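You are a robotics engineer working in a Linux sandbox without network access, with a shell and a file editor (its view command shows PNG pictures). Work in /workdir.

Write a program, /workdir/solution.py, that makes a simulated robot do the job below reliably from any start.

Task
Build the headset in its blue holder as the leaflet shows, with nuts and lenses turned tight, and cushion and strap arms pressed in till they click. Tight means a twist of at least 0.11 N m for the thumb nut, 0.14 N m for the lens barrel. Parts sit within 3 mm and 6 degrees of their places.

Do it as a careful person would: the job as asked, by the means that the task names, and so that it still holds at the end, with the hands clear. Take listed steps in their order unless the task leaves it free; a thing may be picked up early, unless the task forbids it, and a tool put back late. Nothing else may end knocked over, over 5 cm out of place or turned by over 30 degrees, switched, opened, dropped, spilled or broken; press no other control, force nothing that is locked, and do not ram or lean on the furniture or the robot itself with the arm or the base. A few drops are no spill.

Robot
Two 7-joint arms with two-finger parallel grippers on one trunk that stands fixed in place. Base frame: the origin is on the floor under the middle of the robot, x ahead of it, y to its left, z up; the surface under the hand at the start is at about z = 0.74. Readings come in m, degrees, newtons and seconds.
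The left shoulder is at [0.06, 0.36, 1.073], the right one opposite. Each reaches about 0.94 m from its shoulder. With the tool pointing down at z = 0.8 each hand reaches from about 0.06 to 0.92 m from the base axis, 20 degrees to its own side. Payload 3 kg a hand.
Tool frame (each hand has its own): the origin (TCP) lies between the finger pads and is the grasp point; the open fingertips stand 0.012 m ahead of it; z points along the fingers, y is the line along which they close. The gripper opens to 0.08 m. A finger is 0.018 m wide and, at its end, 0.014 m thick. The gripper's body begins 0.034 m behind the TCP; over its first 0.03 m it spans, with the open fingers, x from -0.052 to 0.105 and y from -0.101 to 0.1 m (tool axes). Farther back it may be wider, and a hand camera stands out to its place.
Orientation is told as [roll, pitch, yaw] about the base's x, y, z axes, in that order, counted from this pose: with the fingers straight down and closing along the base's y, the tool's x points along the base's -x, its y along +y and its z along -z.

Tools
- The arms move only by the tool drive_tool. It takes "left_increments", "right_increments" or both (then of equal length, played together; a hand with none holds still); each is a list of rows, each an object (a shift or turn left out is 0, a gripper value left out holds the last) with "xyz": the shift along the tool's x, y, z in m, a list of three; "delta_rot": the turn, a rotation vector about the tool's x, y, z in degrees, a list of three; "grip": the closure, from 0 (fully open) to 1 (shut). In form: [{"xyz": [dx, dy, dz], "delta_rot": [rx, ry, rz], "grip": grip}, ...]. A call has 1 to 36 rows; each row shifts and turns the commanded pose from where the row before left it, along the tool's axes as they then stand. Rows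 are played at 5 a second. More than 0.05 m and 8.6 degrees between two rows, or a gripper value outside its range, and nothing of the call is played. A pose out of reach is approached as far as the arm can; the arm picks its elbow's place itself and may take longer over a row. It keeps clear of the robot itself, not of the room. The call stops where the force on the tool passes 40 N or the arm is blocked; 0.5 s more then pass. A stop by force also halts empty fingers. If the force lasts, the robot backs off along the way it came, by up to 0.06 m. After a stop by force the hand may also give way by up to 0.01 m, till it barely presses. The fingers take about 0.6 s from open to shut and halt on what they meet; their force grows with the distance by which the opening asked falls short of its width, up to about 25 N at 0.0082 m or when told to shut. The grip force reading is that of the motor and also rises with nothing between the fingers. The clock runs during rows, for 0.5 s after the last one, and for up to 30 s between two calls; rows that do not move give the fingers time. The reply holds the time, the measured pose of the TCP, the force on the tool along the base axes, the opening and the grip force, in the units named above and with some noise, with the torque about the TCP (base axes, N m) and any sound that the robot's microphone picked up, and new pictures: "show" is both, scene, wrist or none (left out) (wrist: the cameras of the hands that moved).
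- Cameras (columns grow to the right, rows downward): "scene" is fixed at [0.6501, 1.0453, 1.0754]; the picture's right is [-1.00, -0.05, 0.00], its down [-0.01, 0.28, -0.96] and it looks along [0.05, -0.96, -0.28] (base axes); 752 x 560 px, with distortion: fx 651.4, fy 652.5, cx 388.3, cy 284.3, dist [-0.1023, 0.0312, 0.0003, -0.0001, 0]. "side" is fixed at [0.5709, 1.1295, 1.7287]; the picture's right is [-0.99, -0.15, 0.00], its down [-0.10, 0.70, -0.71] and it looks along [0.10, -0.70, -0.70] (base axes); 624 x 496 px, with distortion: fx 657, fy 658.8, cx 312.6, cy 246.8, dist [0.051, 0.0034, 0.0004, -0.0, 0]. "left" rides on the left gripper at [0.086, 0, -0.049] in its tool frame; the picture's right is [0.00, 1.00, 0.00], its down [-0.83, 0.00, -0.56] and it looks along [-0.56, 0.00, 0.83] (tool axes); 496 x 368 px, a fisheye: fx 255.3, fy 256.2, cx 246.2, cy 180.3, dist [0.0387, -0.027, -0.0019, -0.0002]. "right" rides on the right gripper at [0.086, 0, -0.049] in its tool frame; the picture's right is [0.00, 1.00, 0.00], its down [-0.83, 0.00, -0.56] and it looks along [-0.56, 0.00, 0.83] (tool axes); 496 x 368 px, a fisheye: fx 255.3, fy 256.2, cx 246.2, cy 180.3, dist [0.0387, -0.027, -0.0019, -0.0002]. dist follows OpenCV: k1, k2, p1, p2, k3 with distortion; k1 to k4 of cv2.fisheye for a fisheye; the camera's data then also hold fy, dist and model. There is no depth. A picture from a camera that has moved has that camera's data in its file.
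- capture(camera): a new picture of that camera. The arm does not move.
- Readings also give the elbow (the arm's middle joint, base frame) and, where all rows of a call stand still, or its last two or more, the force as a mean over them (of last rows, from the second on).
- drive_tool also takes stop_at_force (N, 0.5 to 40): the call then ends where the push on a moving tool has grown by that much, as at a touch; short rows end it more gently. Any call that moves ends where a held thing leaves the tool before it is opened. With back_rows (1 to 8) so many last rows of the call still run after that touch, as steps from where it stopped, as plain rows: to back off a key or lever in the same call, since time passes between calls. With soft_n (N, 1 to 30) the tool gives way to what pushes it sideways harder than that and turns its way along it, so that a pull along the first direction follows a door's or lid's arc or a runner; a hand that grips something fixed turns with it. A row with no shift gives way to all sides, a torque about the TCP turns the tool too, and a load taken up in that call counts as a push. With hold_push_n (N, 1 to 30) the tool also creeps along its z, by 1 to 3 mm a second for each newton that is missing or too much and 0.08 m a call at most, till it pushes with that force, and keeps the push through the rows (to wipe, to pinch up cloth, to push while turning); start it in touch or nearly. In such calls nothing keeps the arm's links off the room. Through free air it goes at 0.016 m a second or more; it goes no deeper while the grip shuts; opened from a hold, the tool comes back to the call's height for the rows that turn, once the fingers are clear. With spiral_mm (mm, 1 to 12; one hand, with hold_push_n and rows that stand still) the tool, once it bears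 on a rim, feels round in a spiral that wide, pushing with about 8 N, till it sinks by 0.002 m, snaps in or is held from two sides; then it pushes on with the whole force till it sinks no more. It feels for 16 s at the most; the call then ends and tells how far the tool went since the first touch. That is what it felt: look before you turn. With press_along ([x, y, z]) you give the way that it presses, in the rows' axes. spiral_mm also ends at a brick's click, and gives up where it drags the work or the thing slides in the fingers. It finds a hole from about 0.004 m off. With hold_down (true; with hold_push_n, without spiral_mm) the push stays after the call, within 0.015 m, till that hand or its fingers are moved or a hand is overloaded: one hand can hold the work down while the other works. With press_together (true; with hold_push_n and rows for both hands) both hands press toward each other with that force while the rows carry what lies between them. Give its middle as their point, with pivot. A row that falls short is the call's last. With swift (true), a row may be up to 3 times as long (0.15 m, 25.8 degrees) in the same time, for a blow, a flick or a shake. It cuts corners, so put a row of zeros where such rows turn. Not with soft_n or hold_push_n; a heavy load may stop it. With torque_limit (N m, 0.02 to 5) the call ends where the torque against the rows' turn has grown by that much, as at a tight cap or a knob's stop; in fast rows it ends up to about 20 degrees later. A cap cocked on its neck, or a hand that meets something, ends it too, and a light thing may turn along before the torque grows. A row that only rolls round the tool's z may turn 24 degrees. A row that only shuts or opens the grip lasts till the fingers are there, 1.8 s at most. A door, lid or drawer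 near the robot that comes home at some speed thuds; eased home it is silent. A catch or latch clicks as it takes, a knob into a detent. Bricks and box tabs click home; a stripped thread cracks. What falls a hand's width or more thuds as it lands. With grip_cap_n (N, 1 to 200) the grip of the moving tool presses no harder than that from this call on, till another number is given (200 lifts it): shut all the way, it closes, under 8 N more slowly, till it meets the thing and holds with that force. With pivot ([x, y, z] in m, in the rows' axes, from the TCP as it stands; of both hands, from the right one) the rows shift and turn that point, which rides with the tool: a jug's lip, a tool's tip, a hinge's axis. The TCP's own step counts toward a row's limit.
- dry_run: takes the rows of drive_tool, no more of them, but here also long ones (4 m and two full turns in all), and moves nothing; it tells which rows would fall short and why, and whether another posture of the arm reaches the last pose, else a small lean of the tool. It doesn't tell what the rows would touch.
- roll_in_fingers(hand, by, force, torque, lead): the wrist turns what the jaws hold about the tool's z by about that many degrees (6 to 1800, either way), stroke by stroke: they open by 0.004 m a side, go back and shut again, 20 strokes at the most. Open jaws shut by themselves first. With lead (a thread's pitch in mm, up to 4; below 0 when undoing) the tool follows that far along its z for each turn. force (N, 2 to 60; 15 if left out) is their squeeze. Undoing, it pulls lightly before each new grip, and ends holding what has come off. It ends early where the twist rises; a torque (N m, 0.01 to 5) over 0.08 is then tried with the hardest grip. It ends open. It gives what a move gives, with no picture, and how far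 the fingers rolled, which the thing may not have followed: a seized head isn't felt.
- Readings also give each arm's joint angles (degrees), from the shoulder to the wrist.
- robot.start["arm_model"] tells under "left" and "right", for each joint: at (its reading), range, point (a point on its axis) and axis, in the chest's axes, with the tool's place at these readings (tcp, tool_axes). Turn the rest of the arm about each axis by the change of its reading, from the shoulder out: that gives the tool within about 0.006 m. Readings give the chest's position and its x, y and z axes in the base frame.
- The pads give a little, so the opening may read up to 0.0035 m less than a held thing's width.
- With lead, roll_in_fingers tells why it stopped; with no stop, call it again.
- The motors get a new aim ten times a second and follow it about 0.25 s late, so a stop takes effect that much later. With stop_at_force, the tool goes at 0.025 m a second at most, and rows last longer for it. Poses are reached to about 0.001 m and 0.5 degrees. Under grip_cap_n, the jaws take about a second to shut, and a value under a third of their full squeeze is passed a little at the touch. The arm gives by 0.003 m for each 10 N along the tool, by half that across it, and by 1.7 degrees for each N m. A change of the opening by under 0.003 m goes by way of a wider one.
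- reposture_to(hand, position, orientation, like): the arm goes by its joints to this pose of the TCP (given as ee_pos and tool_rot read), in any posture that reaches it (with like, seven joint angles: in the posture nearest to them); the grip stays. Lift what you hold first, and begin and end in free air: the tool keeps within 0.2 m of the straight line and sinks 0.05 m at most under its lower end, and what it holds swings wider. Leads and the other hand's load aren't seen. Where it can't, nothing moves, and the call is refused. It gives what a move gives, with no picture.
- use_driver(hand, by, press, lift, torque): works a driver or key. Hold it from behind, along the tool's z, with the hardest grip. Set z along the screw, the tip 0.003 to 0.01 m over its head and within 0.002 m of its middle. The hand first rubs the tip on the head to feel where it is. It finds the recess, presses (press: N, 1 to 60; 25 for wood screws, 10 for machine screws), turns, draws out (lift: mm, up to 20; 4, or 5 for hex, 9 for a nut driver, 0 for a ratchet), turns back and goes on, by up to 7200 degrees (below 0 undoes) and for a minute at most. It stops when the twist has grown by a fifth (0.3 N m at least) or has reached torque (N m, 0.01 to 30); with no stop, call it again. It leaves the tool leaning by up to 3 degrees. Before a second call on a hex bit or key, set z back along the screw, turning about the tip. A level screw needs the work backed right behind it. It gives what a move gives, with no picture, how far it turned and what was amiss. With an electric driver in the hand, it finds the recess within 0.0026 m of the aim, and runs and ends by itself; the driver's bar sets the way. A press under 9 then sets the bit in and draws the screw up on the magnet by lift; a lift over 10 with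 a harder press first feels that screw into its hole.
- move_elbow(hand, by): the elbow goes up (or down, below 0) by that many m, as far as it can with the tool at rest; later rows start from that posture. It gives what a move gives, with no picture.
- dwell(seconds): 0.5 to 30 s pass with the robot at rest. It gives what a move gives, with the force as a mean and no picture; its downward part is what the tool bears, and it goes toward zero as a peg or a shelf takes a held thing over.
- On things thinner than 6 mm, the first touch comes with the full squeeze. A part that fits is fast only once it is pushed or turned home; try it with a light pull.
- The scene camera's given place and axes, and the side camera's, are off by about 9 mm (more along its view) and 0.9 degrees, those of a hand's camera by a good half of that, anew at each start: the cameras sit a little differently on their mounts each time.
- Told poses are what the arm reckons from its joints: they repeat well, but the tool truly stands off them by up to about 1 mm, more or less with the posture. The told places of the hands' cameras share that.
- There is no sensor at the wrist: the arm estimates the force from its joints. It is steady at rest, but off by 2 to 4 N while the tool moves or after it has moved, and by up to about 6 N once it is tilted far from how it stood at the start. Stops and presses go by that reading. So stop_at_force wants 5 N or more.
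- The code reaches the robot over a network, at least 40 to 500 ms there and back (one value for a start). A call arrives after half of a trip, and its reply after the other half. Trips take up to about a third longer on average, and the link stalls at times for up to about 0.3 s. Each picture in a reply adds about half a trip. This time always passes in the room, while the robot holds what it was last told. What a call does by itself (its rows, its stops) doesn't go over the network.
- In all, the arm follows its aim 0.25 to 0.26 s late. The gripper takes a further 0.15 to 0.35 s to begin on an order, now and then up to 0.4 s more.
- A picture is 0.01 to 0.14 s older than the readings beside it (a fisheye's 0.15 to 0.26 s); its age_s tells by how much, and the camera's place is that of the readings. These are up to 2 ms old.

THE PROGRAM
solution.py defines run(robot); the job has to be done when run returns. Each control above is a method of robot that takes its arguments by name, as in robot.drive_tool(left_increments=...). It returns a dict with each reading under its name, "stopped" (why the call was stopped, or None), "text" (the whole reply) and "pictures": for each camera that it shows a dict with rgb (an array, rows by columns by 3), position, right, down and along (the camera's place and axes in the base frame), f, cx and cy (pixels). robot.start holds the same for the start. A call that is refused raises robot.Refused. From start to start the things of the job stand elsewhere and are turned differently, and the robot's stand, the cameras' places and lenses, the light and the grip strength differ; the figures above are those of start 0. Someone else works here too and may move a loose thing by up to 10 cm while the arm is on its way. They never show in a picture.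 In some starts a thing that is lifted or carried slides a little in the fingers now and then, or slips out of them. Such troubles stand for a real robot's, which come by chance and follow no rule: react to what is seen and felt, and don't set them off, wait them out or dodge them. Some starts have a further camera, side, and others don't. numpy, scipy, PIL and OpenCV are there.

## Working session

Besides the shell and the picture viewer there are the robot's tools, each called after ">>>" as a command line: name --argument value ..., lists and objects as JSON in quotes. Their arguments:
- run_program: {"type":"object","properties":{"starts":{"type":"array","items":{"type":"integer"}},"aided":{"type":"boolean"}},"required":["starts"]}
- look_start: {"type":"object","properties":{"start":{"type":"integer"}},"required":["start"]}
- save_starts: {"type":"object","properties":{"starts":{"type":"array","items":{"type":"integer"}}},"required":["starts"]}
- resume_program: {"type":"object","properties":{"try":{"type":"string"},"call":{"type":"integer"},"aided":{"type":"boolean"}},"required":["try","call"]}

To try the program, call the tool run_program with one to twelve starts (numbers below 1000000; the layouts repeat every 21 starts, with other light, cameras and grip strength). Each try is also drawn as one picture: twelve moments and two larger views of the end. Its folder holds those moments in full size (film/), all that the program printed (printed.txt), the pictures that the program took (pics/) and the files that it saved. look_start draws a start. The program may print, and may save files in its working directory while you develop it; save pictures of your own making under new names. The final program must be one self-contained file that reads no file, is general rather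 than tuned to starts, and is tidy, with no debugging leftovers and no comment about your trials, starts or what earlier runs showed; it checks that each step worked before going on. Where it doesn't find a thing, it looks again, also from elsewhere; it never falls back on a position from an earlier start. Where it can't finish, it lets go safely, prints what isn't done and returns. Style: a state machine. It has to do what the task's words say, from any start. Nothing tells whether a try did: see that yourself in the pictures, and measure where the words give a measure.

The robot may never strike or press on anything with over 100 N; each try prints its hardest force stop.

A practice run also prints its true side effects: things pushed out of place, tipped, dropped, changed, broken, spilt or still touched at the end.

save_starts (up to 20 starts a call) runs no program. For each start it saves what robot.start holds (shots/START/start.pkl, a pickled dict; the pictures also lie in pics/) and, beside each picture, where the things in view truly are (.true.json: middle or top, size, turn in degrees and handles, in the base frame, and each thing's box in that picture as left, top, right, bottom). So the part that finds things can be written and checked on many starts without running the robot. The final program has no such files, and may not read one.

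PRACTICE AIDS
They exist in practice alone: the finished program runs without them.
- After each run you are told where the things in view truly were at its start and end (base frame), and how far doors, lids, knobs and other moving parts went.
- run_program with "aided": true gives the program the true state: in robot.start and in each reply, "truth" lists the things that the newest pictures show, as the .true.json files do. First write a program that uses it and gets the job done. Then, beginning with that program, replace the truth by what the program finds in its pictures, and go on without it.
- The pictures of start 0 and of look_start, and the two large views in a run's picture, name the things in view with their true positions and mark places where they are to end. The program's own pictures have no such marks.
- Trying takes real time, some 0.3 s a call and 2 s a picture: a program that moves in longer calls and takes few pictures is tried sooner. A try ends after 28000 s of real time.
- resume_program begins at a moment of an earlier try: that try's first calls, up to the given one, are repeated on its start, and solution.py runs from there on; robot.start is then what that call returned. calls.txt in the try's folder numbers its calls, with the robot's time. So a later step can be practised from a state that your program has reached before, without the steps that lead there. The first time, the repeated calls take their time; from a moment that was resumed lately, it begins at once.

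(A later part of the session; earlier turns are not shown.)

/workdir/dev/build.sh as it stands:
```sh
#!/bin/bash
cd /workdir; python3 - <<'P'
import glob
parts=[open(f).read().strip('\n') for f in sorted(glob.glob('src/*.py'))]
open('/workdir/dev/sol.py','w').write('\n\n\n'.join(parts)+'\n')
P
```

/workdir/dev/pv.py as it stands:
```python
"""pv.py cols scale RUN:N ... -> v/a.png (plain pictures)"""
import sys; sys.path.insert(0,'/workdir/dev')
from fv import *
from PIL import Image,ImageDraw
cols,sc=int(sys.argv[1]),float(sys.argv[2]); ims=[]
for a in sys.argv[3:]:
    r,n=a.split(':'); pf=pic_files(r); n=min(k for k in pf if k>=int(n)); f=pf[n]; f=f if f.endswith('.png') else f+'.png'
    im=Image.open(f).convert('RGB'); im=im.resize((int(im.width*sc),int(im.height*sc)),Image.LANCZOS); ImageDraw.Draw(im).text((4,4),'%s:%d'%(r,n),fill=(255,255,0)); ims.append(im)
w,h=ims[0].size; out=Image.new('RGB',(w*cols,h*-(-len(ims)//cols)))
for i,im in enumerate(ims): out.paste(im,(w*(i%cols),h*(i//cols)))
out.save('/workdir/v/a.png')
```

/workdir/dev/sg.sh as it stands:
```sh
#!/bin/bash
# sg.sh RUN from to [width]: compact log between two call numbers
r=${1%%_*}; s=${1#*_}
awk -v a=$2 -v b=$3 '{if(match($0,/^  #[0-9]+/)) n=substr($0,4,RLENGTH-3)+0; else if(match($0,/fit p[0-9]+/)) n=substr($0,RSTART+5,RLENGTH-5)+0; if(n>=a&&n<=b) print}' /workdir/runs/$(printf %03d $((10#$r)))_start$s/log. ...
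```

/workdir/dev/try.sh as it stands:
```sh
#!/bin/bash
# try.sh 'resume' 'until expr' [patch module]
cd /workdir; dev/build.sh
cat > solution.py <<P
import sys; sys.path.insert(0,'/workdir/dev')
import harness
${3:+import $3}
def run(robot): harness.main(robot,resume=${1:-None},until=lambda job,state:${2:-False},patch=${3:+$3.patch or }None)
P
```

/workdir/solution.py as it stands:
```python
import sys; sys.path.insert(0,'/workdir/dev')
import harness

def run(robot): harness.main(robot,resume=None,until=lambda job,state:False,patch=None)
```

```bash
cd /workdir && cat dev/p9.py dev/drops.json dev/dr.py; for r in 053_start70 053_start74; do grep -A14 "left the tool cmd" runs/$r/log.txt | sed 's/ q\[[^]]*\]//' | grep -v "^  #.* [0-9]*r  \[.*F \[.*Tz [-0-9.]* *$" | cut -c1-170; done
```

```text
"""practice only: turns parts onto their backs, drops loads, and skips a place where the job is stuck"""
from sol import *
import os,re,json,p8
FL={'main board':(56,CROSSWISE,68,2.5),'screen carrier':(56,CROSSWISE,68,4),'fan':(40,SQUARE,13,20),'battery':(36,CROSSWISE,15,26),'eye screen':(44,SQUARE,14,24),'lens barrel':(49,ALL_ROUND,7,16.5)}
def patch(job,log):
    s=re.search(r'start(\d+)',os.getcwd()+' start0').group(1); cfg=json.load(open('/workdir/dev/drops.json')); todo=list(cfg.get('flip'+s,[]))
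    p8.patch(job,log); choose=job.choose; step=job.step
    def flip(part):
        k=part.kind; w,yaws,out,floor=FL[k.name]; log('FLIP',k.name)
        for spin,landing,out,floor,tilts in [(0,-112,out,floor,(50,))] if w==56 else [(0,-84,out,1.5 if w!=49 else 6,(50,-25)),(-90,-160,2.5,floor,(45,-25))]:
            th=job.things(part); g=turning(k.shape,w,yaws,spin,landing,out,floor,tilts)
            H=sorted(filter(None,(pick_hold(a,k.shape,x,part.pose,th) for a in job.arms for x in g)),key=lambda h:h.cost)
            plan=plan_to_spot(H,k,part.pose[:2,3]-[100,0],th)
            if plan is None: log('  no flip plan',spin); return
            job.plan=plan; job.approach()
            if job.pick()!=job.set_down: log('  flip pick failed'); return
            job.set_down(); job.sight_closely()
            if part.pose is None: return
        log('DROP',k.name,'flipped at []')
    def ch():
        r=choose()
        if r==job.approach and job.place.name in todo and job.part.kind is job.place.kind and job.plan.final:
            todo.remove(job.place.name); flip(job.part); return job.choose
        return r
    ch.__name__='choose'; job.choose=ch
    def st(state):
        r=step(state)
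        if r==job.give_up and job.held is None:
            log('SKIP',job.place.name); job.place.filled=True
            P=[p for p in job.loose if p.kind is job.place.kind]; job.loose.remove(job.part if job.part in P else P[0]); return job.choose
        return r
    job.step=st
{"*":[8,1,3],"from":0.1}
"""compact story of flips and drops"""
import sys,glob,re
for pat in sys.argv[1:]:
  a=pat.split('_')
  for f in sorted(glob.glob('/workdir/runs/%03d_start%s/log.txt'%(int(a[0]),a[1] if len(a)>1 else '*'))):
    print(f.split('/')[3],end=''); true=''; k=0; on=False
    for l in open(f):
        w=l.split()
        if not w: continue
        if w[0]=='TRUE': true=l
        if w[0] in('FLIP','DROP'): on=True; print('\n ',w[0],w[2] if w[2:] and w[2] not in('row','flipped') else w[1],re.sub(' +',' ',l[l.find('at [')+3:].strip()) if 'row' in l else '',end=' ')
        if w[0]=='TUMBLED':
            k+=1
            if 'NEAR' in l:
                c=[round(x*1e3) for x in eval(true[true.index('['):true.index(']')+1])] if true else [0,0,0]; T=true.split(); m=re.search(r'merit (\S+) \w+ \[(.*?)\] yaw \S+ tilt (\d+)( flat)?',l)
                d=max(abs(float(x)-y) for x,y in zip(m[2].split(),c))
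                print('<%d m%s t%s%s/%s z%d%s>'%(k-1,m[1][1:],m[3],'f'*bool(m[4]),T[T.index('tilt')+1] if true else '',c[2]-740,' OFF%d'%d if d>3.5 else ''),end=' ')
        if w[0]=='badge': print('b'+w[1][1:],end=' ')
        if w[0] in('SKIP','Giving','no','flip'): print('!'+l.strip()[:40],end=' ')
        m=re.match(r'([A-Z_]+) @(\d+)',l)
        if m and on and m[1] not in('CHOOSE','RECOVER','EXAMINE','PICK','TIGHTEN','SCREW','RUN_DOWN','CLICK'):
            print(m[1][:3].lower()+(m[2] if m[1] in('APPROACH','RELOCATE') else ''),end=' ')
            if m[1]=='INSPECT': on=False; print('OK',end=' ')
    print()
  #273 539s L 30r  [761.0 122.6 812.6] [0.0 0.1 54.1] w14.7 F [-0.3 -0.1 1.1] Tz -0.12 STOP 20: the held thing left the tool cmd=meas
      STOPPED stopped in row 20 (left hand): the held thing left the tool; the commanded pose is now the measured one
     fit p281 thumb nut sup 0.80 n52 [0.41 0.24 -0.52 0.00 0.00 0.00]
TIGHTEN @282
  #284 618s L roll_in_fingers by=55 force=25 torque=0.135 [761.1 123.2 809.9] [0.0 0.2 -48.4] w25.5 F [0.5 1.1 1.4] Tz 0.01 fingers rolled: 21.0 | strokes: 2 | stopped: t
      STOPPED the twist at the wrist rose to the torque asked for
  #317 944s L 30r  [761.7 72.9 813.0] [-0.1 0.1 -141.6] w15.0 F [-0.8 1.6 -0.4] Tz -0.18 STOP 28: the held thing left the tool cmd=meas
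      STOPPED stopped in row 28 (left hand): the held thing left the tool; the commanded pose is now the measured one
     fit p325 thumb nut sup 0.77 n52 [-0.23 0.02 -0.72 0.00 -0.00 -0.00]
TIGHTEN @326
  #328 1022s L roll_in_fingers by=55 force=25 torque=0.135 [761.8 72.6 809.5] [0.0 -0.2 -31.3] w25.2 F [0.1 -0.9 0.6] Tz -0.02 fingers rolled: 1.0 | strokes: 2 | stopped:
      STOPPED the twist at the wrist rose to the torque asked for
```

```bash
cd /workdir && echo '{"*":[0,1,11],"from":0.1}' > dev/drops.json && dev/try.sh None False p9 && cat dev/p8.py
```

```text
"""practice only: lets go of the load at a random moment of the carry"""
from sol import *
import os,re,traceback,json
def patch(job,log):
    s=int(re.search(r'start(\d+)',os.getcwd()+' start0').group(1)); cfg=json.load(open('/workdir/dev/drops.json')); log('cwd',os.getcwd())
    first,each,seed=cfg.get(str(s),cfg['*']); rng=np.random.default_rng(s*100+seed); drops=collections.Counter(); raw=Arm.follow
    def follow(arm,poses,grips=None,**o):
        st=[x.name for x in traceback.extract_stack()]
        if job.held is not None and not o and 'carry' in st and st[-2]=='travel' and job.places.index(job.place)>=first and drops[job.place.name]<each:
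            big=job.part.kind.shape.radius>50; second=big and len(poses)<12 and distance(arm.pose,job.over_seat(job.part.kind.hover+30))<100
            if not big or second or rng.random()<.7:
                drops[job.place.name]+=1; job.tries.clear(); i=int(rng.integers(max(1,int(cfg.get('from',0)*len(poses))),len(poses)))
                log('DROP',job.part.kind.name,'row',i,'of',len(poses),'at',(inverse(job.holder)@poses[i]@job.held)[:3,3].round())
                arm.loaded=False; raw(arm,poses[:i+4],{i:arm.width+7}); arm.loaded=True; arm.drive([{'grip':1.0},STILL]); return None
        return raw(arm,poses,grips,**o)
    Arm.follow=follow
```

>>> run_program --starts '[1011,1014,1017,1020]' --aided true

```text
start 1011: the program ran to its end; ended at 3998 s after 1158 calls; force stops 0; side effects: none; picture: runs/054_start1011/film.png
truly, at the start (base frame, m): main board middle [0.76, 0.235, 0.746], turned -107.0 degrees; flat battery middle [0.625, 0.071, 0.745], turned -50.0 degrees; cooling fan middle [0.605, 0.178, 0.745], turned -91.0 degrees; screen carrier middle [0.879, 0.068, 0.749], turned 91.0 degrees; visor housing middle [0.862, -0.34, 0.757], turned -91.0 degrees; camera module middle [0.673, 0.253, 0.748], turned 91.0 degrees; eye screen middle [0.59, 0.324, 0.745], turned 97.0 degrees; camera module middle [0.643, 0.323, 0.748], turned -155.0 degrees; eye screen middle [0.897, 0.267, 0.745], turned -108.0 degrees; thumb nut middle [0.771, -0.454, 0.748], turned -144.0 degrees; lens barrel middle [0.593, -0.189, 0.751], turned 76.0 degrees; strap arm middle [0.573, -0.081, 0.745], turned 79.0 degrees; thumb nut middle [0.627, -0.562, 0.748], turned -114.0 degrees; lens barrel middle [0.723, -0.513, 0.751], turned 66.0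 degrees; strap arm middle [0.655, -0.06, 0.745], turned -97.0 degrees; face cushion middle [0.7, -0.284, 0.767], turned -95.0 degrees
truly, at the end (base frame, m): main board middle [0.766, -0.05, 0.762], turned -89.0 degrees; flat battery middle [0.765, -0.012, 0.763], turned -89.0 degrees; cooling fan middle [0.767, -0.089, 0.763], turned -89.0 degrees; screen carrier middle [0.766, -0.05, 0.767], turned -89.0 degrees; visor housing middle [0.76, -0.05, 0.779], turned -89.0 degrees; camera module middle [0.726, -0.003, 0.76], turned -108.0 degrees; eye screen middle [0.767, -0.082, 0.778], turned -179.0 degrees; camera module middle [0.727, -0.097, 0.76], turned -108.0 degrees; eye screen middle [0.698, 0.058, 0.753], turned 162.0 degrees; thumb nut middle [0.759, 0.023, 0.796], turned 128.0 degrees; lens barrel middle [0.767, -0.017, 0.797], turned 168.0 degrees; strap arm middle [0.759, 0.05, 0.833], turned -90.0 degrees; thumb nut middle [0.714, -0.249, 0.747], turned -10.0 degrees; lens barrel middle [0.768, -0.081, 0.797], turned -29.0 degrees; strap arm middle [0.762, -0.149, 0.833], turned -89.0 degrees; face cushion middle [0.76, -0.05, 0.818], turned -89.0 degrees
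Giving up: too many tries to find the right thumb nut.
The headset is built.
done ['right strap arm'] calls 1158 real 3185

start 1014: the program ran to its end; ended at 3882 s after 1142 calls; force stops 1, the hardest at 40 N; side effects: none; picture: runs/054_start1014/film.png
truly, at the start (base frame, m): main board middle [0.751, 0.325, 0.746], turned -87.0 degrees; flat battery middle [0.738, 0.502, 0.745], turned 138.0 degrees; cooling fan middle [0.605, 0.411, 0.745], turned 136.0 degrees; screen carrier middle [0.841, 0.29, 0.749], turned -80.0 degrees; visor housing middle [0.837, -0.297, 0.757], turned -101.0 degrees; camera module middle [0.655, 0.231, 0.748], turned 157.0 degrees; eye screen middle [0.59, 0.328, 0.745], turned 7.0 degrees; camera module middle [0.853, 0.425, 0.748], turned -45.0 degrees; eye screen middle [0.583, 0.172, 0.745], turned 152.0 degrees; thumb nut middle [0.585, -0.382, 0.748], turned -146.0 degrees; lens barrel middle [0.642, -0.099, 0.751], turned -100.0 degrees; strap arm middle [0.586, 0.039, 0.745], turned 87.0 degrees; thumb nut middle [0.557, -0.283, 0.748], turned -123.0 degrees; lens barrel middle [0.567, -0.226, 0.751], turned -94.0 degrees; strap arm middle [0.646, 0.098, 0.745], turned -89.0 degrees; face cushion middle [0.69, -0.241, 0.767], turned -85.0 degrees
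truly, at the end (base frame, m): main board middle [0.766, 0.05, 0.762], turned -90.0 degrees; flat battery middle [0.765, 0.089, 0.763], turned 90.0 degrees; cooling fan middle [0.766, 0.011, 0.763], turned -90.0 degrees; screen carrier middle [0.766, 0.05, 0.767], turned -90.0 degrees; visor housing middle [0.76, 0.05, 0.779], turned -90.0 degrees; camera module middle [0.726, 0.004, 0.76], turned -91.0 degrees; eye screen middle [0.767, 0.082, 0.778], turned -180.0 degrees; camera module middle [0.726, 0.097, 0.76], turned 90.0 degrees; eye screen middle [0.767, 0.019, 0.778], turned -180.0 degrees; thumb nut middle [0.76, 0.124, 0.796], turned 33.0 degrees; lens barrel middle [0.767, 0.082, 0.797], turned 93.0 degrees; strap arm middle [0.76, 0.15, 0.833], turned -91.0 degrees; thumb nut middle [0.76, -0.022, 0.796], turned -61.0 degrees; lens barrel middle [0.767, 0.018, 0.797], turned -70.0 degrees; strap arm middle [0.76, -0.049, 0.833], turned 91.0 degrees; face cushion middle [0.76, 0.05, 0.818], turned -90.0 degrees
The headset is built.
done ['right strap arm'] calls 1142 real 2874

start 1017: the program ran to its end; ended at 5685 s after 1629 calls; force stops 1, the hardest at 40 N; side effects: none; picture: runs/054_start1017/film.png
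truly, at the start (base frame, m): main board middle [0.663, 0.23, 0.746], turned 89.0 degrees; flat battery middle [0.725, 0.433, 0.745], turned 58.0 degrees; cooling fan middle [0.577, 0.225, 0.745], turned 89.0 degrees; screen carrier middle [0.825, 0.311, 0.749], turned 27.0 degrees; visor housing middle [0.845, -0.216, 0.757], turned 108.0 degrees; camera module middle [0.547, 0.486, 0.748], turned -65.0 degrees; eye screen middle [0.889, 0.198, 0.745], turned 179.0 degrees; camera module middle [0.762, 0.181, 0.748], turned 114.0 degrees; eye screen middle [0.619, 0.422, 0.745], turned -89.0 degrees; thumb nut middle [0.683, -0.058, 0.748], turned -117.0 degrees; lens barrel middle [0.586, -0.391, 0.751], turned 94.0 degrees; strap arm middle [0.599, 0.049, 0.745], turned 92.0 degrees; thumb nut middle [0.551, -0.066, 0.748], turned 37.0 degrees; lens barrel middle [0.582, -0.213, 0.751], turned 151.0 degrees; strap arm middle [0.654, 0.047, 0.745], turned -94.0 degrees; face cushion middle [0.682, -0.233, 0.767], turned -90.0 degrees
truly, at the end (base frame, m): main board middle [0.765, 0.05, 0.762], turned -90.0 degrees; flat battery middle [0.764, 0.088, 0.763], turned -90.0 degrees; cooling fan middle [0.765, 0.01, 0.763], turned 0.0 degrees; screen carrier middle [0.765, 0.05, 0.767], turned -90.0 degrees; visor housing middle [0.759, 0.05, 0.779], turned -90.0 degrees; camera module middle [0.726, 0.097, 0.76], turned -180.0 degrees; eye screen middle [0.863, 0.126, 0.745], turned 38.0 degrees; camera module middle [0.726, 0.002, 0.76], turned -180.0 degrees; eye screen middle [0.766, 0.017, 0.778], turned 90.0 degrees; thumb nut middle [0.76, -0.023, 0.796], turned 95.0 degrees; lens barrel middle [0.767, 0.018, 0.797], turned 73.0 degrees; strap arm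 middle [0.76, -0.05, 0.833], turned -90.0 degrees; thumb nut middle [0.759, 0.123, 0.796], turned 50.0 degrees; lens barrel middle [0.766, 0.082, 0.797], turned 149.0 degrees; strap arm middle [0.758, 0.149, 0.833], turned -90.0 degrees; face cushion middle [0.759, 0.05, 0.818], turned -90.0 degrees
The headset is built.
done ['right strap arm'] calls 1629 real 4065

start 1020: the program ran to its end; ended at 2928 s after 1104 calls; force stops 4, the hardest at 46 N; side effects: none; picture: runs/054_start1020/film.png
truly, at the start (base frame, m): main board middle [0.721, 0.134, 0.746], turned -9.0 degrees; flat battery middle [0.586, 0.087, 0.745], turned 148.0 degrees; cooling fan middle [0.658, 0.272, 0.745], turned -168.0 degrees; screen carrier middle [0.89, 0.28, 0.749], turned 27.0 degrees; visor housing middle [0.932, -0.403, 0.757], turned 7.0 degrees; camera module middle [0.863, 0.042, 0.748], turned -126.0 degrees; eye screen middle [0.749, 0.351, 0.745], turned -73.0 degrees; camera module middle [0.574, 0.265, 0.748], turned 15.0 degrees; eye screen middle [0.565, 0.373, 0.745], turned -13.0 degrees; thumb nut middle [0.603, -0.17, 0.748], turned -143.0 degrees; lens barrel middle [0.604, -0.396, 0.751], turned 156.0 degrees; strap arm middle [0.556, -0.022, 0.745], turned 91.0 degrees; thumb nut middle [0.544, -0.323, 0.748], turned -1.0 degrees; lens barrel middle [0.629, -0.527, 0.751], turned 105.0 degrees; strap arm middle [0.662, -0.042, 0.745], turned -107.0 degrees; face cushion middle [0.741, -0.272, 0.767], turned -95.0 degrees
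truly, at the end (base frame, m): main board middle [0.777, -0.049, 0.77], turned -78.0 degrees; flat battery middle [0.77, -0.01, 0.768], turned 102.0 degrees; cooling fan middle [0.786, -0.086, 0.773], turned 12.0 degrees; screen carrier middle [0.777, -0.048, 0.775], turned -78.0 degrees; visor housing middle [0.772, -0.048, 0.787], turned -78.0 degrees; camera module middle [0.748, -0.103, 0.773], turned -78.0 degrees; eye screen middle [0.773, -0.015, 0.783], turned -78.0 degrees; camera module middle [0.729, -0.011, 0.766], turned 102.0 degrees; eye screen middle [0.786, -0.078, 0.787], turned -168.0 degrees; thumb nut middle [0.787, -0.119, 0.809], turned -17.0 degrees; lens barrel middle [0.609, 0.091, 0.751], turned -74.0 degrees; strap arm middle [0.556, -0.022, 0.745], turned 91.0 degrees; thumb nut middle [0.757, 0.023, 0.799], turned 16.0 degrees; lens barrel middle [0.833, 0.12, 0.751], turned 31.0 degrees; strap arm middle [0.67, -0.21, 0.745], turned -19.0 degrees; face cushion middle [0.741, -0.272, 0.767], turned -95.0 degrees
Giving up: too many tries to insert the left lens barrel.
Not fitted: left lens barrel, right lens barrel, face cushion, left strap arm, right strap arm.
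done ['right thumb nut'] calls 1104 real 2574
```

```bash
cd /workdir && python3 dev/dr.py 54 | cut -c1-330
```

```text
054_start1011
  DROP module [-239. -75. 26.] loc <1 m.49 t0f/0 z8> app84 car ins ins OK 
  DROP module [-341. -112. 26.] loc <3 m.38 t0f/0 z8> app120 car ins ins OK 
  DROP board [ 1. -39. 84.] loc <5 m.50 t0/0 z34> app160 set <6 m.70 t0f/0 z6> app179 car ins ins OK 
  DROP fan [-170. -119. 26.] loc <8 m.56 t0f/0 z5> app220 car ins ins OK 
  DROP battery [-108. -115. 26.] loc <10 m.58 t0f/0 z5> app262 car ins ins OK 
  DROP carrier [-124. -57. 81.] loc <12 m.55 t11/11 z24> app301 set <13 m.56 t0f/0 z9> app319 car ins ins OK 
  DROP screen [-246. -103. 26.] loc <15 m.56 t0f/0 z5> app362 car ins ins OK 
  DROP screen [-84. -26. 75.] loc <17 m.29 t180/0 z38 OFF65> app415 dra loc <19 m.38 t3/3 z41> app433 set <20 m.56 t0f/0 z5> app452 car ins ins OK 
  DROP housing [ 0. -45. 74.] loc <22 m.45 t25/25 z39> app495 set <23 m.63 t0f/0 z17> app514 car ins ins OK 
  DROP nut [ 61. -130. 26.] loc <25 m.62 t0f/0 z8> app571 car ins ins OK 
  DROP nut [168. -27. 62.] loc <27 m.21 t57/90 z7 OFF6> sea <28 m.23 t0f/90 z7 OFF8> sea <36 m.20 t180/90 z7 OFF6> sea <37 m.24 t68/90 z7 OFF5> loc <39 m.22 t180/90 z7 OFF7> loc <41 m.20 t56/90 z7 OFF9> dra loc <43 m.21 t87/90 z7 OFF7> loc <45 m.17 t90/90 z7 OFF4> sea <53 m.12 t90/90 z7 OFF8> sea sea !Giving up: too many tries t
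  DROP barrel [-14. -10. 68.] loc <55 m.35 t4/5 z66> app905 set <56 m.48 t0f/0 z11 OFF562> app924 car ins ins OK 
  DROP barrel [237. -15. 62.] loc <58 m.47 t180/180 z11> app964 set <59 m.32 t0f/0 z11> app982 car ins ins OK 
  DROP cushion [111. -87. 68.] loc <61 m.46 t5/5 z31 OFF4> app1025 set <62 m.44 t0f/0 z27> app1043 car ins ins OK 
  DROP arm [ -1. -176. 49.] loc b.74 <64 m.48 t0f/90 z5> b.84 app1083 car ins ins OK 
  DROP arm [ 94. -0. 170.] loc b.72 <66 m.45 t0f/90 z5> b.81 app1126 set app1138 car ins ins OK 
054_start1014
  DROP module [-308. 65. 32.] loc <1 m.50 t0/0 z23> app71 set <2 m.51 t0f/0 z8> app89 car ins ins OK 
  DROP module [ 47. -34. 34.] loc <4 m.33 t90/90 z20> dra loc <6 m.36 t87/90 z20> dra loc <8 m.42 t64/64 z23> app158 set <9 m.40 t90/90 z8> app177 set <10 m.51 t0f/0 z20 OFF166> app197 car ins ins OK 
  DROP board [-244. -17. 26.] loc <12 m.63 t0f/0 z6> app234 car ins ins OK 
  DROP fan [-169. -74. 28.] loc <14 m.65 t0f/0 z5> app274 car ins ins OK 
  DROP battery [-166. -4. 40.] loc <16 m.56 t0f/0 z5> app311 car ins ins OK 
  DROP carrier [-0. -9. 74.] loc <18 m.40 t40/43 z40> app364 set <19 m.58 t0f/0 z9> app382 car ins ins OK 
  DROP screen [-46. -3. 74.] loc <21 m.53 t0/0 z42> app426 set <22 m.62 t0f/0 z5> app444 car ins ins OK 
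  DROP screen [ 1. -30. 51.] loc <24 m.55 t14/13 z12> app481 set <25 m.62 t0f/0 z5> app500 car ins ins OK 
  DROP housing [ 58. -61. 74.] loc <27 m.56 t17/17 z31> app539 set <28 m.57 t0f/0 z17> app557 car ins ins OK 
  DROP nut [ 54. -78. 56.] loc <30 m.48 t0f/0 z8> app611 car ins ins OK 
  DROP nut [ 244. -129. 56.] loc <32 m.43 t0f/0 z8> app664 rel666 loc <34 m.46 t0f/0 z8> app682 car ins ins OK 
  DROP barrel [ 149. -115. 26.] loc <36 m.40 t0f/0 z11> app733 car ins ins OK 
  DROP barrel [ 275. -195. 26.] loc <38 m.53 t0f/0 z57 OFF309> app777 car ins ins OK 
  DROP cushion [ 48. -87. 86.] loc <40 m.19 t1/1 z34 OFF4> sea <41 m.20 t1/1 z34 OFF4> sea <49 m.20 t1/1 z34 OFF4> sea <50 m.19 t1/1 z34 OFF4> sea <58 m.22 t1/1 z34 OFF4> app995 set <59 m.47 t0f/0 z27> app1015 car ins pre ins OK 
  DROP arm [-94. -46. 170.] loc b.20 <61 m.32 t90/0 z67> b.44 app1064 set <62 m.50 t0f/90 z5> b.80 app1082 car ins ins OK 
  DROP arm [461. -89. 28.] loc b.69 <64 m.48 t0f/90 z5> b.78 app1122 car ins ins OK 
054_start1017
  DROP module [-251. -129. 32.] loc <1 m.57 t0f/0 z8> app71 car ins ins OK 
  DROP module [-99. -5. 74.] loc <3 m.54 t0f/0 z8> app107 car ins ins OK 
  DROP board [-90. -92. 68.] loc <5 m.48 t10/10 z20> app143 set <6 m.62 t0f/0 z6> app161 car ins ins OK 
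  DROP fan [ 3. -26. 38.] loc <8 m.50 t0/0 z27> app200 set <9 m.61 t0f/0 z5> app219 car ins ins OK 
  DROP battery [-306. -28. 29.] loc <11 m.57 t0f/0 z5> app257 car ins ins OK 
  DROP carrier [ 0. -39. 84.] loc <13 m.45 t8/8 z31> app296 set <14 m.48 t0f/0 z9> app314 car ins ins OK 
  DROP screen [-311. -111. 30.] loc <16 m.55 t0f/0 z5> app355 car ins ins OK 
  DROP screen [-44. 82. 79.] loc <18 m.39 t179/0 z38 OFF65> dra loc <20 m.36 t0/3 z45> app408 rel415 loc <22 m.38 t3/3 z45> app429 rel436 loc <24 m.38 t3/3 z45> app450 rel457 loc <26 m.35 t0/3 z45> app471 rel478 loc <28 m.38 t3/3 z45> app492 rel499 loc <30 m.37 t3/3 z45> app513 set <31 m.64 t0f/0 z5> app531 car ins ins ins ins i
  DROP housing [ -71. -110. 44.] loc <33 m.52 t12/12 z33> app797 set <34 m.56 t0f/0 z17> app815 car ins ins OK 
  DROP nut [-16. -65. 68.] loc <36 m.45 t90/90 z7> app857 set <37 m.67 t0f/0 z8 OFF227> app877 car loc <39 m.66 t0f/0 z8> app897 car ins ins OK 
  DROP nut [102. -63. 56.] loc <41 m.63 t0/0 z16> app947 set <42 m.62 t0f/0 z56 OFF190> app967 car ins ins OK 
  DROP barrel [130. -92. 62.] loc <44 m.46 t0f/0 z11> app1018 car ins ins OK 
  DROP barrel [104. -95. 62.] loc <46 m.40 t0f/0 z57 OFF135> app1072 car ins ins OK 
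  DROP cushion [ -0. -44. 94.] loc <48 m.19 t4/4 z30 OFF4> sea <49 m.18 t4/4 z30 OFF4> sea <57 m.19 t4/4 z30 OFF4> sea <58 m.18 t4/4 z30 OFF4> sea <66 m.20 t4/4 z30 OFF4> app1289 set <67 m.47 t0f/0 z27> app1307 car ins ins OK 
  DROP arm [-94. -60. 170.] loc b.34 <69 m.30 t122/90 z12 OFF4> b.27 dra loc b.38 <71 m.29 t90/90 z12> b.48 app1368 set <72 m.24 t33/90 z12> b.11 dra loc b.36 <74 m.23 t37/90 z12> b.11 app1401 set app1414 car ins ins OK <75 m.25 t31/90 z12> b.11 b.00 <77 m.30 t95/90 z12> b.39 <78 m.25 t120/90 z12 OFF4> b.28 b.42 <80 m.27 t30/0 z
  DROP arm [ 29. -109. 77.] loc b.61 <86 m.46 t0f/90 z5> b.77 app1608 car ins ins OK 
054_start1020
  DROP module [-177. -113. 32.] loc <1 m.56 t180/180 z8> app71 set <2 m.41 t90/90 z8> app88 set <3 m.53 t0f/0 z8> app105 car ins ins OK 
  DROP module [ -2. -110. 26.] loc <5 m.54 t0f/0 z20 OFF75> app154 car ins ins OK 
  DROP board [-135. -50. 71.] loc <7 m.61 t8/8 z11> app191 set <8 m.71 t0f/0 z6> app209 car ins ins OK 
  DROP fan [-140. -94. 26.] loc <10 m.70 t0f/0 z5> app262 car ins ins OK 
  DROP battery [-137. -174. 26.] loc <12 m.61 t0f/0 z5> app301 car ins ins OK 
  DROP carrier [-237. 68. 38.] loc <14 m.60 t0f/0 z9> app340 car ins ins OK 
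  DROP screen [-386. -10. 26.] loc <16 m.64 t0f/0 z5> app381 car ins ins OK 
  DROP screen [-186. -160. 26.] loc <18 m.63 t0f/0 z38 OFF175> app432 car ins ins OK 
  DROP housing [ 24. -84. 75.] loc <20 m.53 t17/17 z30> app485 set <21 m.64 t0f/0 z17> app504 car ins ins OK 
  DROP nut [ 121. -159. 26.] loc <23 m.05 t0f/0 z8 OFF38> app549 set loc <25 m.33 t90/90 z7> app569 set <26 m.61 t0f/0 z8> app586 set app598 car ins ins OK <27 m.64 t0f/0 z56 OFF155> 
  DROP nut [ 65. -135. 26.] loc <29 m.59 t0f/0 z8> app703 car ins ins OK 
  DROP barrel [ 53. -16. 74.] loc <31 m.22 t30/28 z66> app756 car ins ins ins ins ins car ins ins ins ins put set app843 car bac put set app858 car bac put set app873 car ins ins ins ins ins car ins ins ins ins put set app960 car loc <33 m.54 t180/180 z11> app981 set <34 m.31 t0f/0 z11> app999 car ins ins ins ins ins car ins ins
```

```bash
cd /workdir && for f in runs/0*/log.txt; do if ! grep -q "^cwd" $f; then awk -v f=$f '/^APPROACH/{a=$0} /^PICK/{p=1} /^(CARRY|SET_DOWN)/{c=$0; last=prev} /left the tool cmd/ && /pg\[/{print f, substr(a,10,40), c, "|", substr(last,1,50), "|", substr($0,1,100)} /^  #/{prev=$0}' $f; fi; done | cut -c6-260
```

```text
028_start21/log.txt @111 battery <- battery left tilt 0 fina CARRY @117 |   #116 258s L 2r  [642.0 201.0 756.5] [0.0 -0.2 -3 |   #118 262s L 18r  [755.9 130.0 826.2] pg[-4.44 -11.77 52.07 -0.20 -0.01 4.82] w0.0 F [0.5 1.5 -0.4]
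028_start21/log.txt @337 left strap arm <- strap arm left ti CARRY @343 |   #342 852s L 2r  [566.5 134.6 756.7] [0.0 44.9 92 |   #344 854s L 36r  [565.9 135.1 857.9] pg[100.27 -191.61 9.75 126.33 2.46 -126.11] w0.0 F [-3.2 2.5 
028_start21/log.txt @361 right strap arm <- strap arm right  CARRY @368 |   #367 900s R 2r  [650.0 -371.1 756.7] [-0.2 45.0  |   #369 909s R 36r  [759.6 -14.9 937.7] pg[4.23 -1.43 85.07 -1.02 0.04 -0.97] w0.0 F [-1.1 0.0 -1.5] 
031_start51/log.txt @368 right strap arm <- strap arm right  CARRY @375 |   #374 881s R 2r  [770.1 -371.7 757.1] [0.0 45.2 - |   #376 887s R 29r  [700.2 -150.1 870.1] pg[89.10 -63.63 17.86 -37.29 0.10 -37.76] w0.0 F [0.5 1.3 2.
042_start68/log.txt @426 right strap arm <- strap arm right  SET_DOWN @433 |   #432 1074s R 2r  [647.9 -17.5 758.1] [-0.3 19.4  |   #434 1076s R 28r  [648.3 -17.8 784.0] pg[-54.32 51.04 25.86 0.09 0.62 124.12] w0.0 F [-0.4 -0.3 0.
053_start77/log.txt @272 right thumb nut <- thumb nut right  CARRY @279 |   #278 641s R 2r  [542.1 -511.9 761.2] [0.2 -0.1 - |   #280 644s R 30r  [574.0 -454.4 802.6] pg[335.01 -179.26 -6.12 -0.07 -0.09 -75.99] w0.0 F [0.5 0.4 
```

```bash
cd /workdir && dev/sg.sh 54_1011 396 462 150 | grep -v "^#[0-9]* [0-9]*s [LR] [0-9]*r  \[" | grep -v "^fit" | uniq; python3 dev/pv.py 3 1 54_1011:403 54_1011:405 54_1011:407 54_1011:411 54_1011:413 54_1011:415 | tail -1
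```

```text
PICK @396
#398 1164s R 7r saf=8.0 [707.4 129.6 758.7] [0.1 -20.3 30.3] w58.4 F [1.5 0.6 -1.3] 
TRUE eye screen [0.709, 0.131, 0.745] yaw -60.0 tilt 0 [0.74, 0.75]
CARRY @400
DROP eye screen row 8 of 15 at [-84. -26.  75.]
RECOVER @402
LOCATE @403
TRUE eye screen [0.769, -0.018, 0.778] yaw 180.0 tilt 0 [0.773, 0.782]
TUMBLED [405, 407, 409] eye screen merit 0.35 FAR [771.4 -82.1 776.1] yaw -90 tilt 180
EXAMINE @409
TRUE eye screen [0.769, -0.018, 0.778] yaw 180.0 tilt 0 [0.773, 0.782]
TUMBLED [411, 413, 415] eye screen merit 0.29 NEAR [773.6 -83.9 776.1] yaw 180 tilt 180
APPROACH @415 right eye screen <- eye screen right tilt 155 stage cost 5.6 open 58 [773.6 -83.9 780.6 180.0 180.0] 
TRUE eye screen [0.769, -0.018, 0.778] yaw 180.0 tilt 0 [0.773, 0.782]
DRAG @417
#419 1260s R 14r saf=8.0 [778.7 -85.7 787.5] [-0.1 20.0 179.9] w0.0 F [0.1 0.9 0.5] STOP 14 force
#420 1266s R 29r hold_push_n=8.0 [844.7 -112.6 757.7] [-0.2 19.4 179.9] w0.0 F [0.5 2.4 6.0] 
LOCATE @421
TRUE eye screen [0.767, -0.021, 0.781] yaw 180.0 tilt 3 [0.775, 0.787]
TUMBLED [423, 425, 427] eye screen merit 0.39 FAR [767.4 -21.9 780.4] yaw 180 tilt 4
EXAMINE @427
TRUE eye screen [0.767, -0.021, 0.781] yaw 180.0 tilt 3 [0.775, 0.787]
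TUMBLED [429, 431, 433] eye screen merit 0.38 NEAR [767.2 -21.5 780.6] yaw 90 tilt 3
APPROACH @433 right eye screen <- eye screen right tilt 10 stage cost 1.7 open 58 [767.2 -21.7 776.1 89.8 3.2] 
TRUE eye screen [0.767, -0.021, 0.781] yaw 180.0 tilt 3 [0.775, 0.787]
PICK @435
#437 1348s R 7r saf=8.0 [767.2 -21.8 793.7] [-0.1 -7.3 89.8] w58.4 F [0.1 0.8 -1.5] 
TRUE eye screen [0.767, -0.021, 0.781] yaw 180.0 tilt 3 [0.775, 0.787]
SET_DOWN @439
#441 1356s R 3r saf=12.0 [629.1 50.7 776.0] pg[-0.41 0.31 17.87 0.05 -0.13 -0.26] w43.0 F [0.7 0.8 -0.4] 
#442 1358s R 8r saf=8.0 [628.9 50.6 758.0] pg[-0.31 0.14 -0.12 0.15 -0.13 -0.26] w43.0 F [-1.2 0.3 2.0] 
TRUE eye screen [0.63, 0.051, 0.745] yaw 90.0 tilt 0 [0.74, 0.749]
TUMBLED [448, 450, 452] eye screen merit 0.56 NEAR [630.0 50.7 744.5] yaw -90 tilt 0 flat
APPROACH @452 right eye screen <- eye screen right tilt 10 final cost 1.1 open 58 [630.0 50.7 740.0 -90.2 0.0] 
TRUE eye screen [0.63, 0.051, 0.745] yaw 90.0 tilt 0 [0.74, 0.749]
PICK @455
#457 1410s R 7r saf=8.0 [629.8 51.2 758.4] [0.3 10.1 0.4] w58.0 F [-1.1 0.4 -2.3] 
TRUE eye screen [0.63, 0.051, 0.745] yaw 90.0 tilt 0 [0.74, 0.75]
CARRY @459
#461 1418s R 2r saf=12.0 [767.3 -82.4 808.5] pg[0.20 -0.47 17.73 -0.00 -0.22 -0.30] w43.0 F [-0.5 0.6 -1.7] 
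INSERT @461
TRUE eye screen [0.767, -0.082, 0.795] yaw 179.0 tilt 0 [0.79, 0.8]
```

View /workdir/v/a.png

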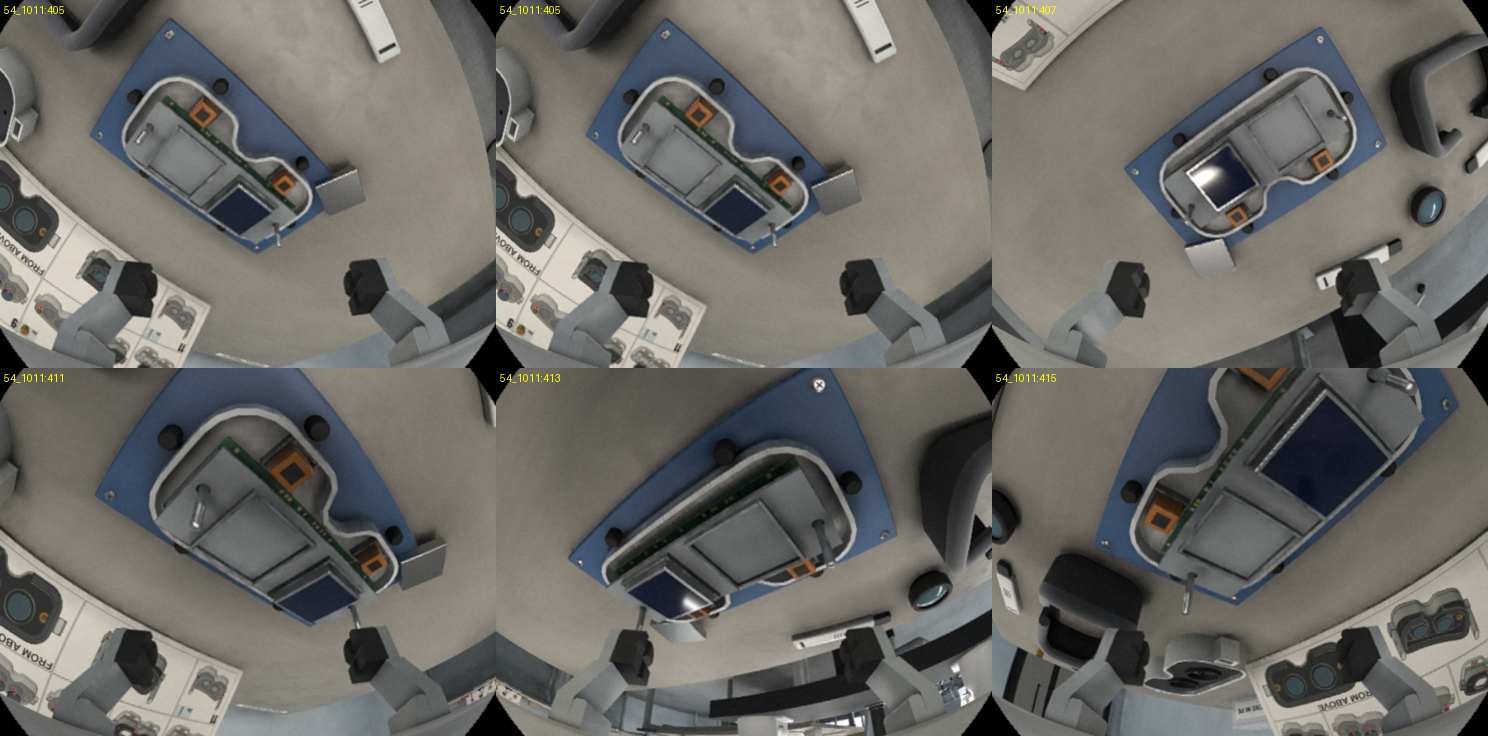

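```bash
cd /workdir && grep -n "TUMBLED" runs/054_start1011/log.txt | sed -n 27,47p | cut -c1-150; cat dev/tt.py dev/tv.py
```

```text
1051:     TUMBLED [614, 616, 618] thumb nut merit 0.23 FAR [737.1 -237.3 754.6] yaw -154 tilt 0
1059:     TUMBLED [620, 622, 624] thumb nut merit 0.21 NEAR [731.6 -244.1 751.1] yaw -90 tilt 57
1102:     TUMBLED [654, 658, 660] thumb nut merit 0.23 NEAR [729.7 -249.1 748.6] yaw -15 tilt 0 flat
1112:     TUMBLED [663, 665, 667] thumb nut merit 0.10 FAR [594.8 529.7 753.4] yaw 146 tilt 56
1119:     TUMBLED [669, 671, 673] thumb nut merit 0.07 FAR [972.0 123.6 748.6] yaw 0 tilt 180
1126:     TUMBLED [675, 677, 679] thumb nut merit 0.21 FAR [760.4 22.4 813.3] yaw 90 tilt 180
1134:     TUMBLED [682, 684, 686] thumb nut merit 0.12 FAR [750.9 -491.2 747.9] yaw 44 tilt 90
1141:     TUMBLED [688, 690, 692] thumb nut merit 0.12 FAR [748.7 -311.3 777.3] yaw -144 tilt 89
1148:     TUMBLED [694, 696, 698] thumb nut merit 0.29 FAR [731.5 -246.6 747.5] yaw -86 tilt 51
1155:     TUMBLED [700, 702, 704] thumb nut merit 0.16 FAR [747.1 13.1 810.3] yaw 144 tilt 40
1165:     TUMBLED [706, 710, 712] thumb nut merit 0.20 NEAR [731.5 -245.9 753.9] yaw -90 tilt 180
1208:     TUMBLED [742, 746, 748] thumb nut merit 0.24 NEAR [732.6 -244.9 751.1] yaw -171 tilt 68
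1217:     TUMBLED [750, 752, 754] thumb nut merit 0.28 FAR [730.2 -248.4 756.7] yaw -94 tilt 65
1227:     TUMBLED [756, 760, 762] thumb nut merit 0.22 NEAR [731.6 -246.9 754.7] yaw 0 tilt 180
1236:     TUMBLED [764, 766, 768] thumb nut merit 0.27 FAR [736.0 -246.4 761.5] yaw 139 tilt 163
1246:     TUMBLED [770, 774, 776] thumb nut merit 0.20 NEAR [728.8 -248.2 755.3] yaw -44 tilt 56
1260:     TUMBLED [782, 784, 786] thumb nut merit 0.23 FAR [721.4 -250.4 752.8] yaw -98 tilt 152
1268:     TUMBLED [788, 790, 792] thumb nut merit 0.21 NEAR [729.3 -249.6 754.6] yaw -4 tilt 87
1277:     TUMBLED [794, 796, 798] thumb nut merit 0.19 FAR [728.7 -249.8 751.3] yaw -128 tilt 77
1287:     TUMBLED [800, 804, 806] thumb nut merit 0.17 NEAR [726.1 -253.2 747.9] yaw 180 tilt 90
1297:     TUMBLED [809, 811, 813] thumb nut merit 0.09 FAR [592.1 530.9 751.6] yaw -4 tilt 56
"""tt.py RUN[:i,j] ... : re-runs the tumbled sightings against the truth"""
import sys,time,os; sys.path.insert(0,'/workdir/dev')
from tv import *
import sol
from multiprocessing import Pool
def truths(r):
    out=[]; t=''
    for l in open(run_dir(r)+'/log.txt'):
        if 'TRUE' in l: t=l.split('TRUE ')[1].strip()
        if 'TUMBLED' in l: out.append(t)
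    return out
KINDS={p.kind.name:p.kind for p in leaflet_places()}
def one(a):
    r,i=a; V,sh,spins,spot,reach,others,merit,pose=load_t(r,i); t0=time.time(); name=tumbled(r)[i][1]
    spins=KINDS[name].spins
    m,p=tumbled_sighting(V,sh,spins,spot,reach,others); t=truths(r)[i]; c=np.array(eval(t[t.index('['):t.index(']')+1]))*1e3; T=t.split()
    tilt=float(T[T.index('tilt')+1]); yaw=float(T[T.index('yaw')+1]); d=apply(p,sh.middle)-c
    return '%s:%d %-8s r%-3d m %.2f d %s tilt %.0f/%.0f yaw %.0f/%.0f %s %.0fs'%(r,i,name.split()[-1],reach,m,d.round(),tilt_of(p),tilt,yaw_of(p),yaw,'flat'*on_bench(p),time.time()-t0)
if __name__=='__main__':
    jobs=[]
    for a in sys.argv[1:]:
        r,_,i=a.partition(':'); jobs+=[(r,k) for k in (map(int,i.split(',')) if i else range(int(os.environ.get('NEAR',0)),len(tumbled(r)),2))]
    cv2.setNumThreads(1)
    with Pool(2) as P:
        for l in P.imap(one,jobs): print(l,flush=True)
"""tv.py RUN:index ... overlays of the tumbled sightings"""
import sys; sys.path.insert(0,'/workdir/dev')
from fv import *
def tumbled(r): return pickle.load(open(run_dir(r)+'/tumbled.pkl','rb'))
def load_t(r,i):
    vs,name,spins,spot,reach,others,merit,pose=tumbled(r)[i]; pf=pic_files(r)
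    others=th(others); V=Views(View(common.loadpic(pf[n]),t,m,w,[o for o in others if o[0] is SH['holder']]) for n,t,m,w in vs)
    return V,SH[NAMES[name]],spins,spot,reach,others,merit,pose
def crop(v,sh,pose,size):
    c=v.project(apply(pose,sh.middle)); r=max(12,(sh.radius+8)*255/np.linalg.norm(v.eye-pose[:3,3])); k=size/2/r
    M=np.array([[k,0,size/2-k*c[0]],[0,k,size/2-k*c[1]]]); return cv2.warpAffine((255*(v.rgb[:,:,::-1]/255.)**.8).astype(np.uint8),M,(size,size),flags=cv2.INTER_CUBIC),M
if __name__=='__main__':
    ims=[]; size=int(sys.argv[1])
    for a in sys.argv[2:]:
        r,i=a.split(':'); V,sh,spins,spot,reach,others,merit,pose=load_t(r,int(i.rstrip('r')))
        for v in V:
            im,M=crop(v,sh,pose,size)
            if not i.endswith('r'):
                for p in v.project(v.edges([(sh,pose)],others)[:,:3]): cv2.circle(im,tuple(np.round(M@[*p,1]).astype(int).tolist()),1,(0,255,0),-1)
            cv2.putText(im,a,(2,11),0,.4,(0,255,255),1); ims.append(im)
    montage(ims,1500//size,'/workdir/v/a.png')
```

```bash
cd /workdir && python3 dev/pv.py 3 1 54_1011:614 54_1011:616 54_1011:618 54_1011:620 54_1011:622 54_1011:624 | tail -1
```

```text
(no output)
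```

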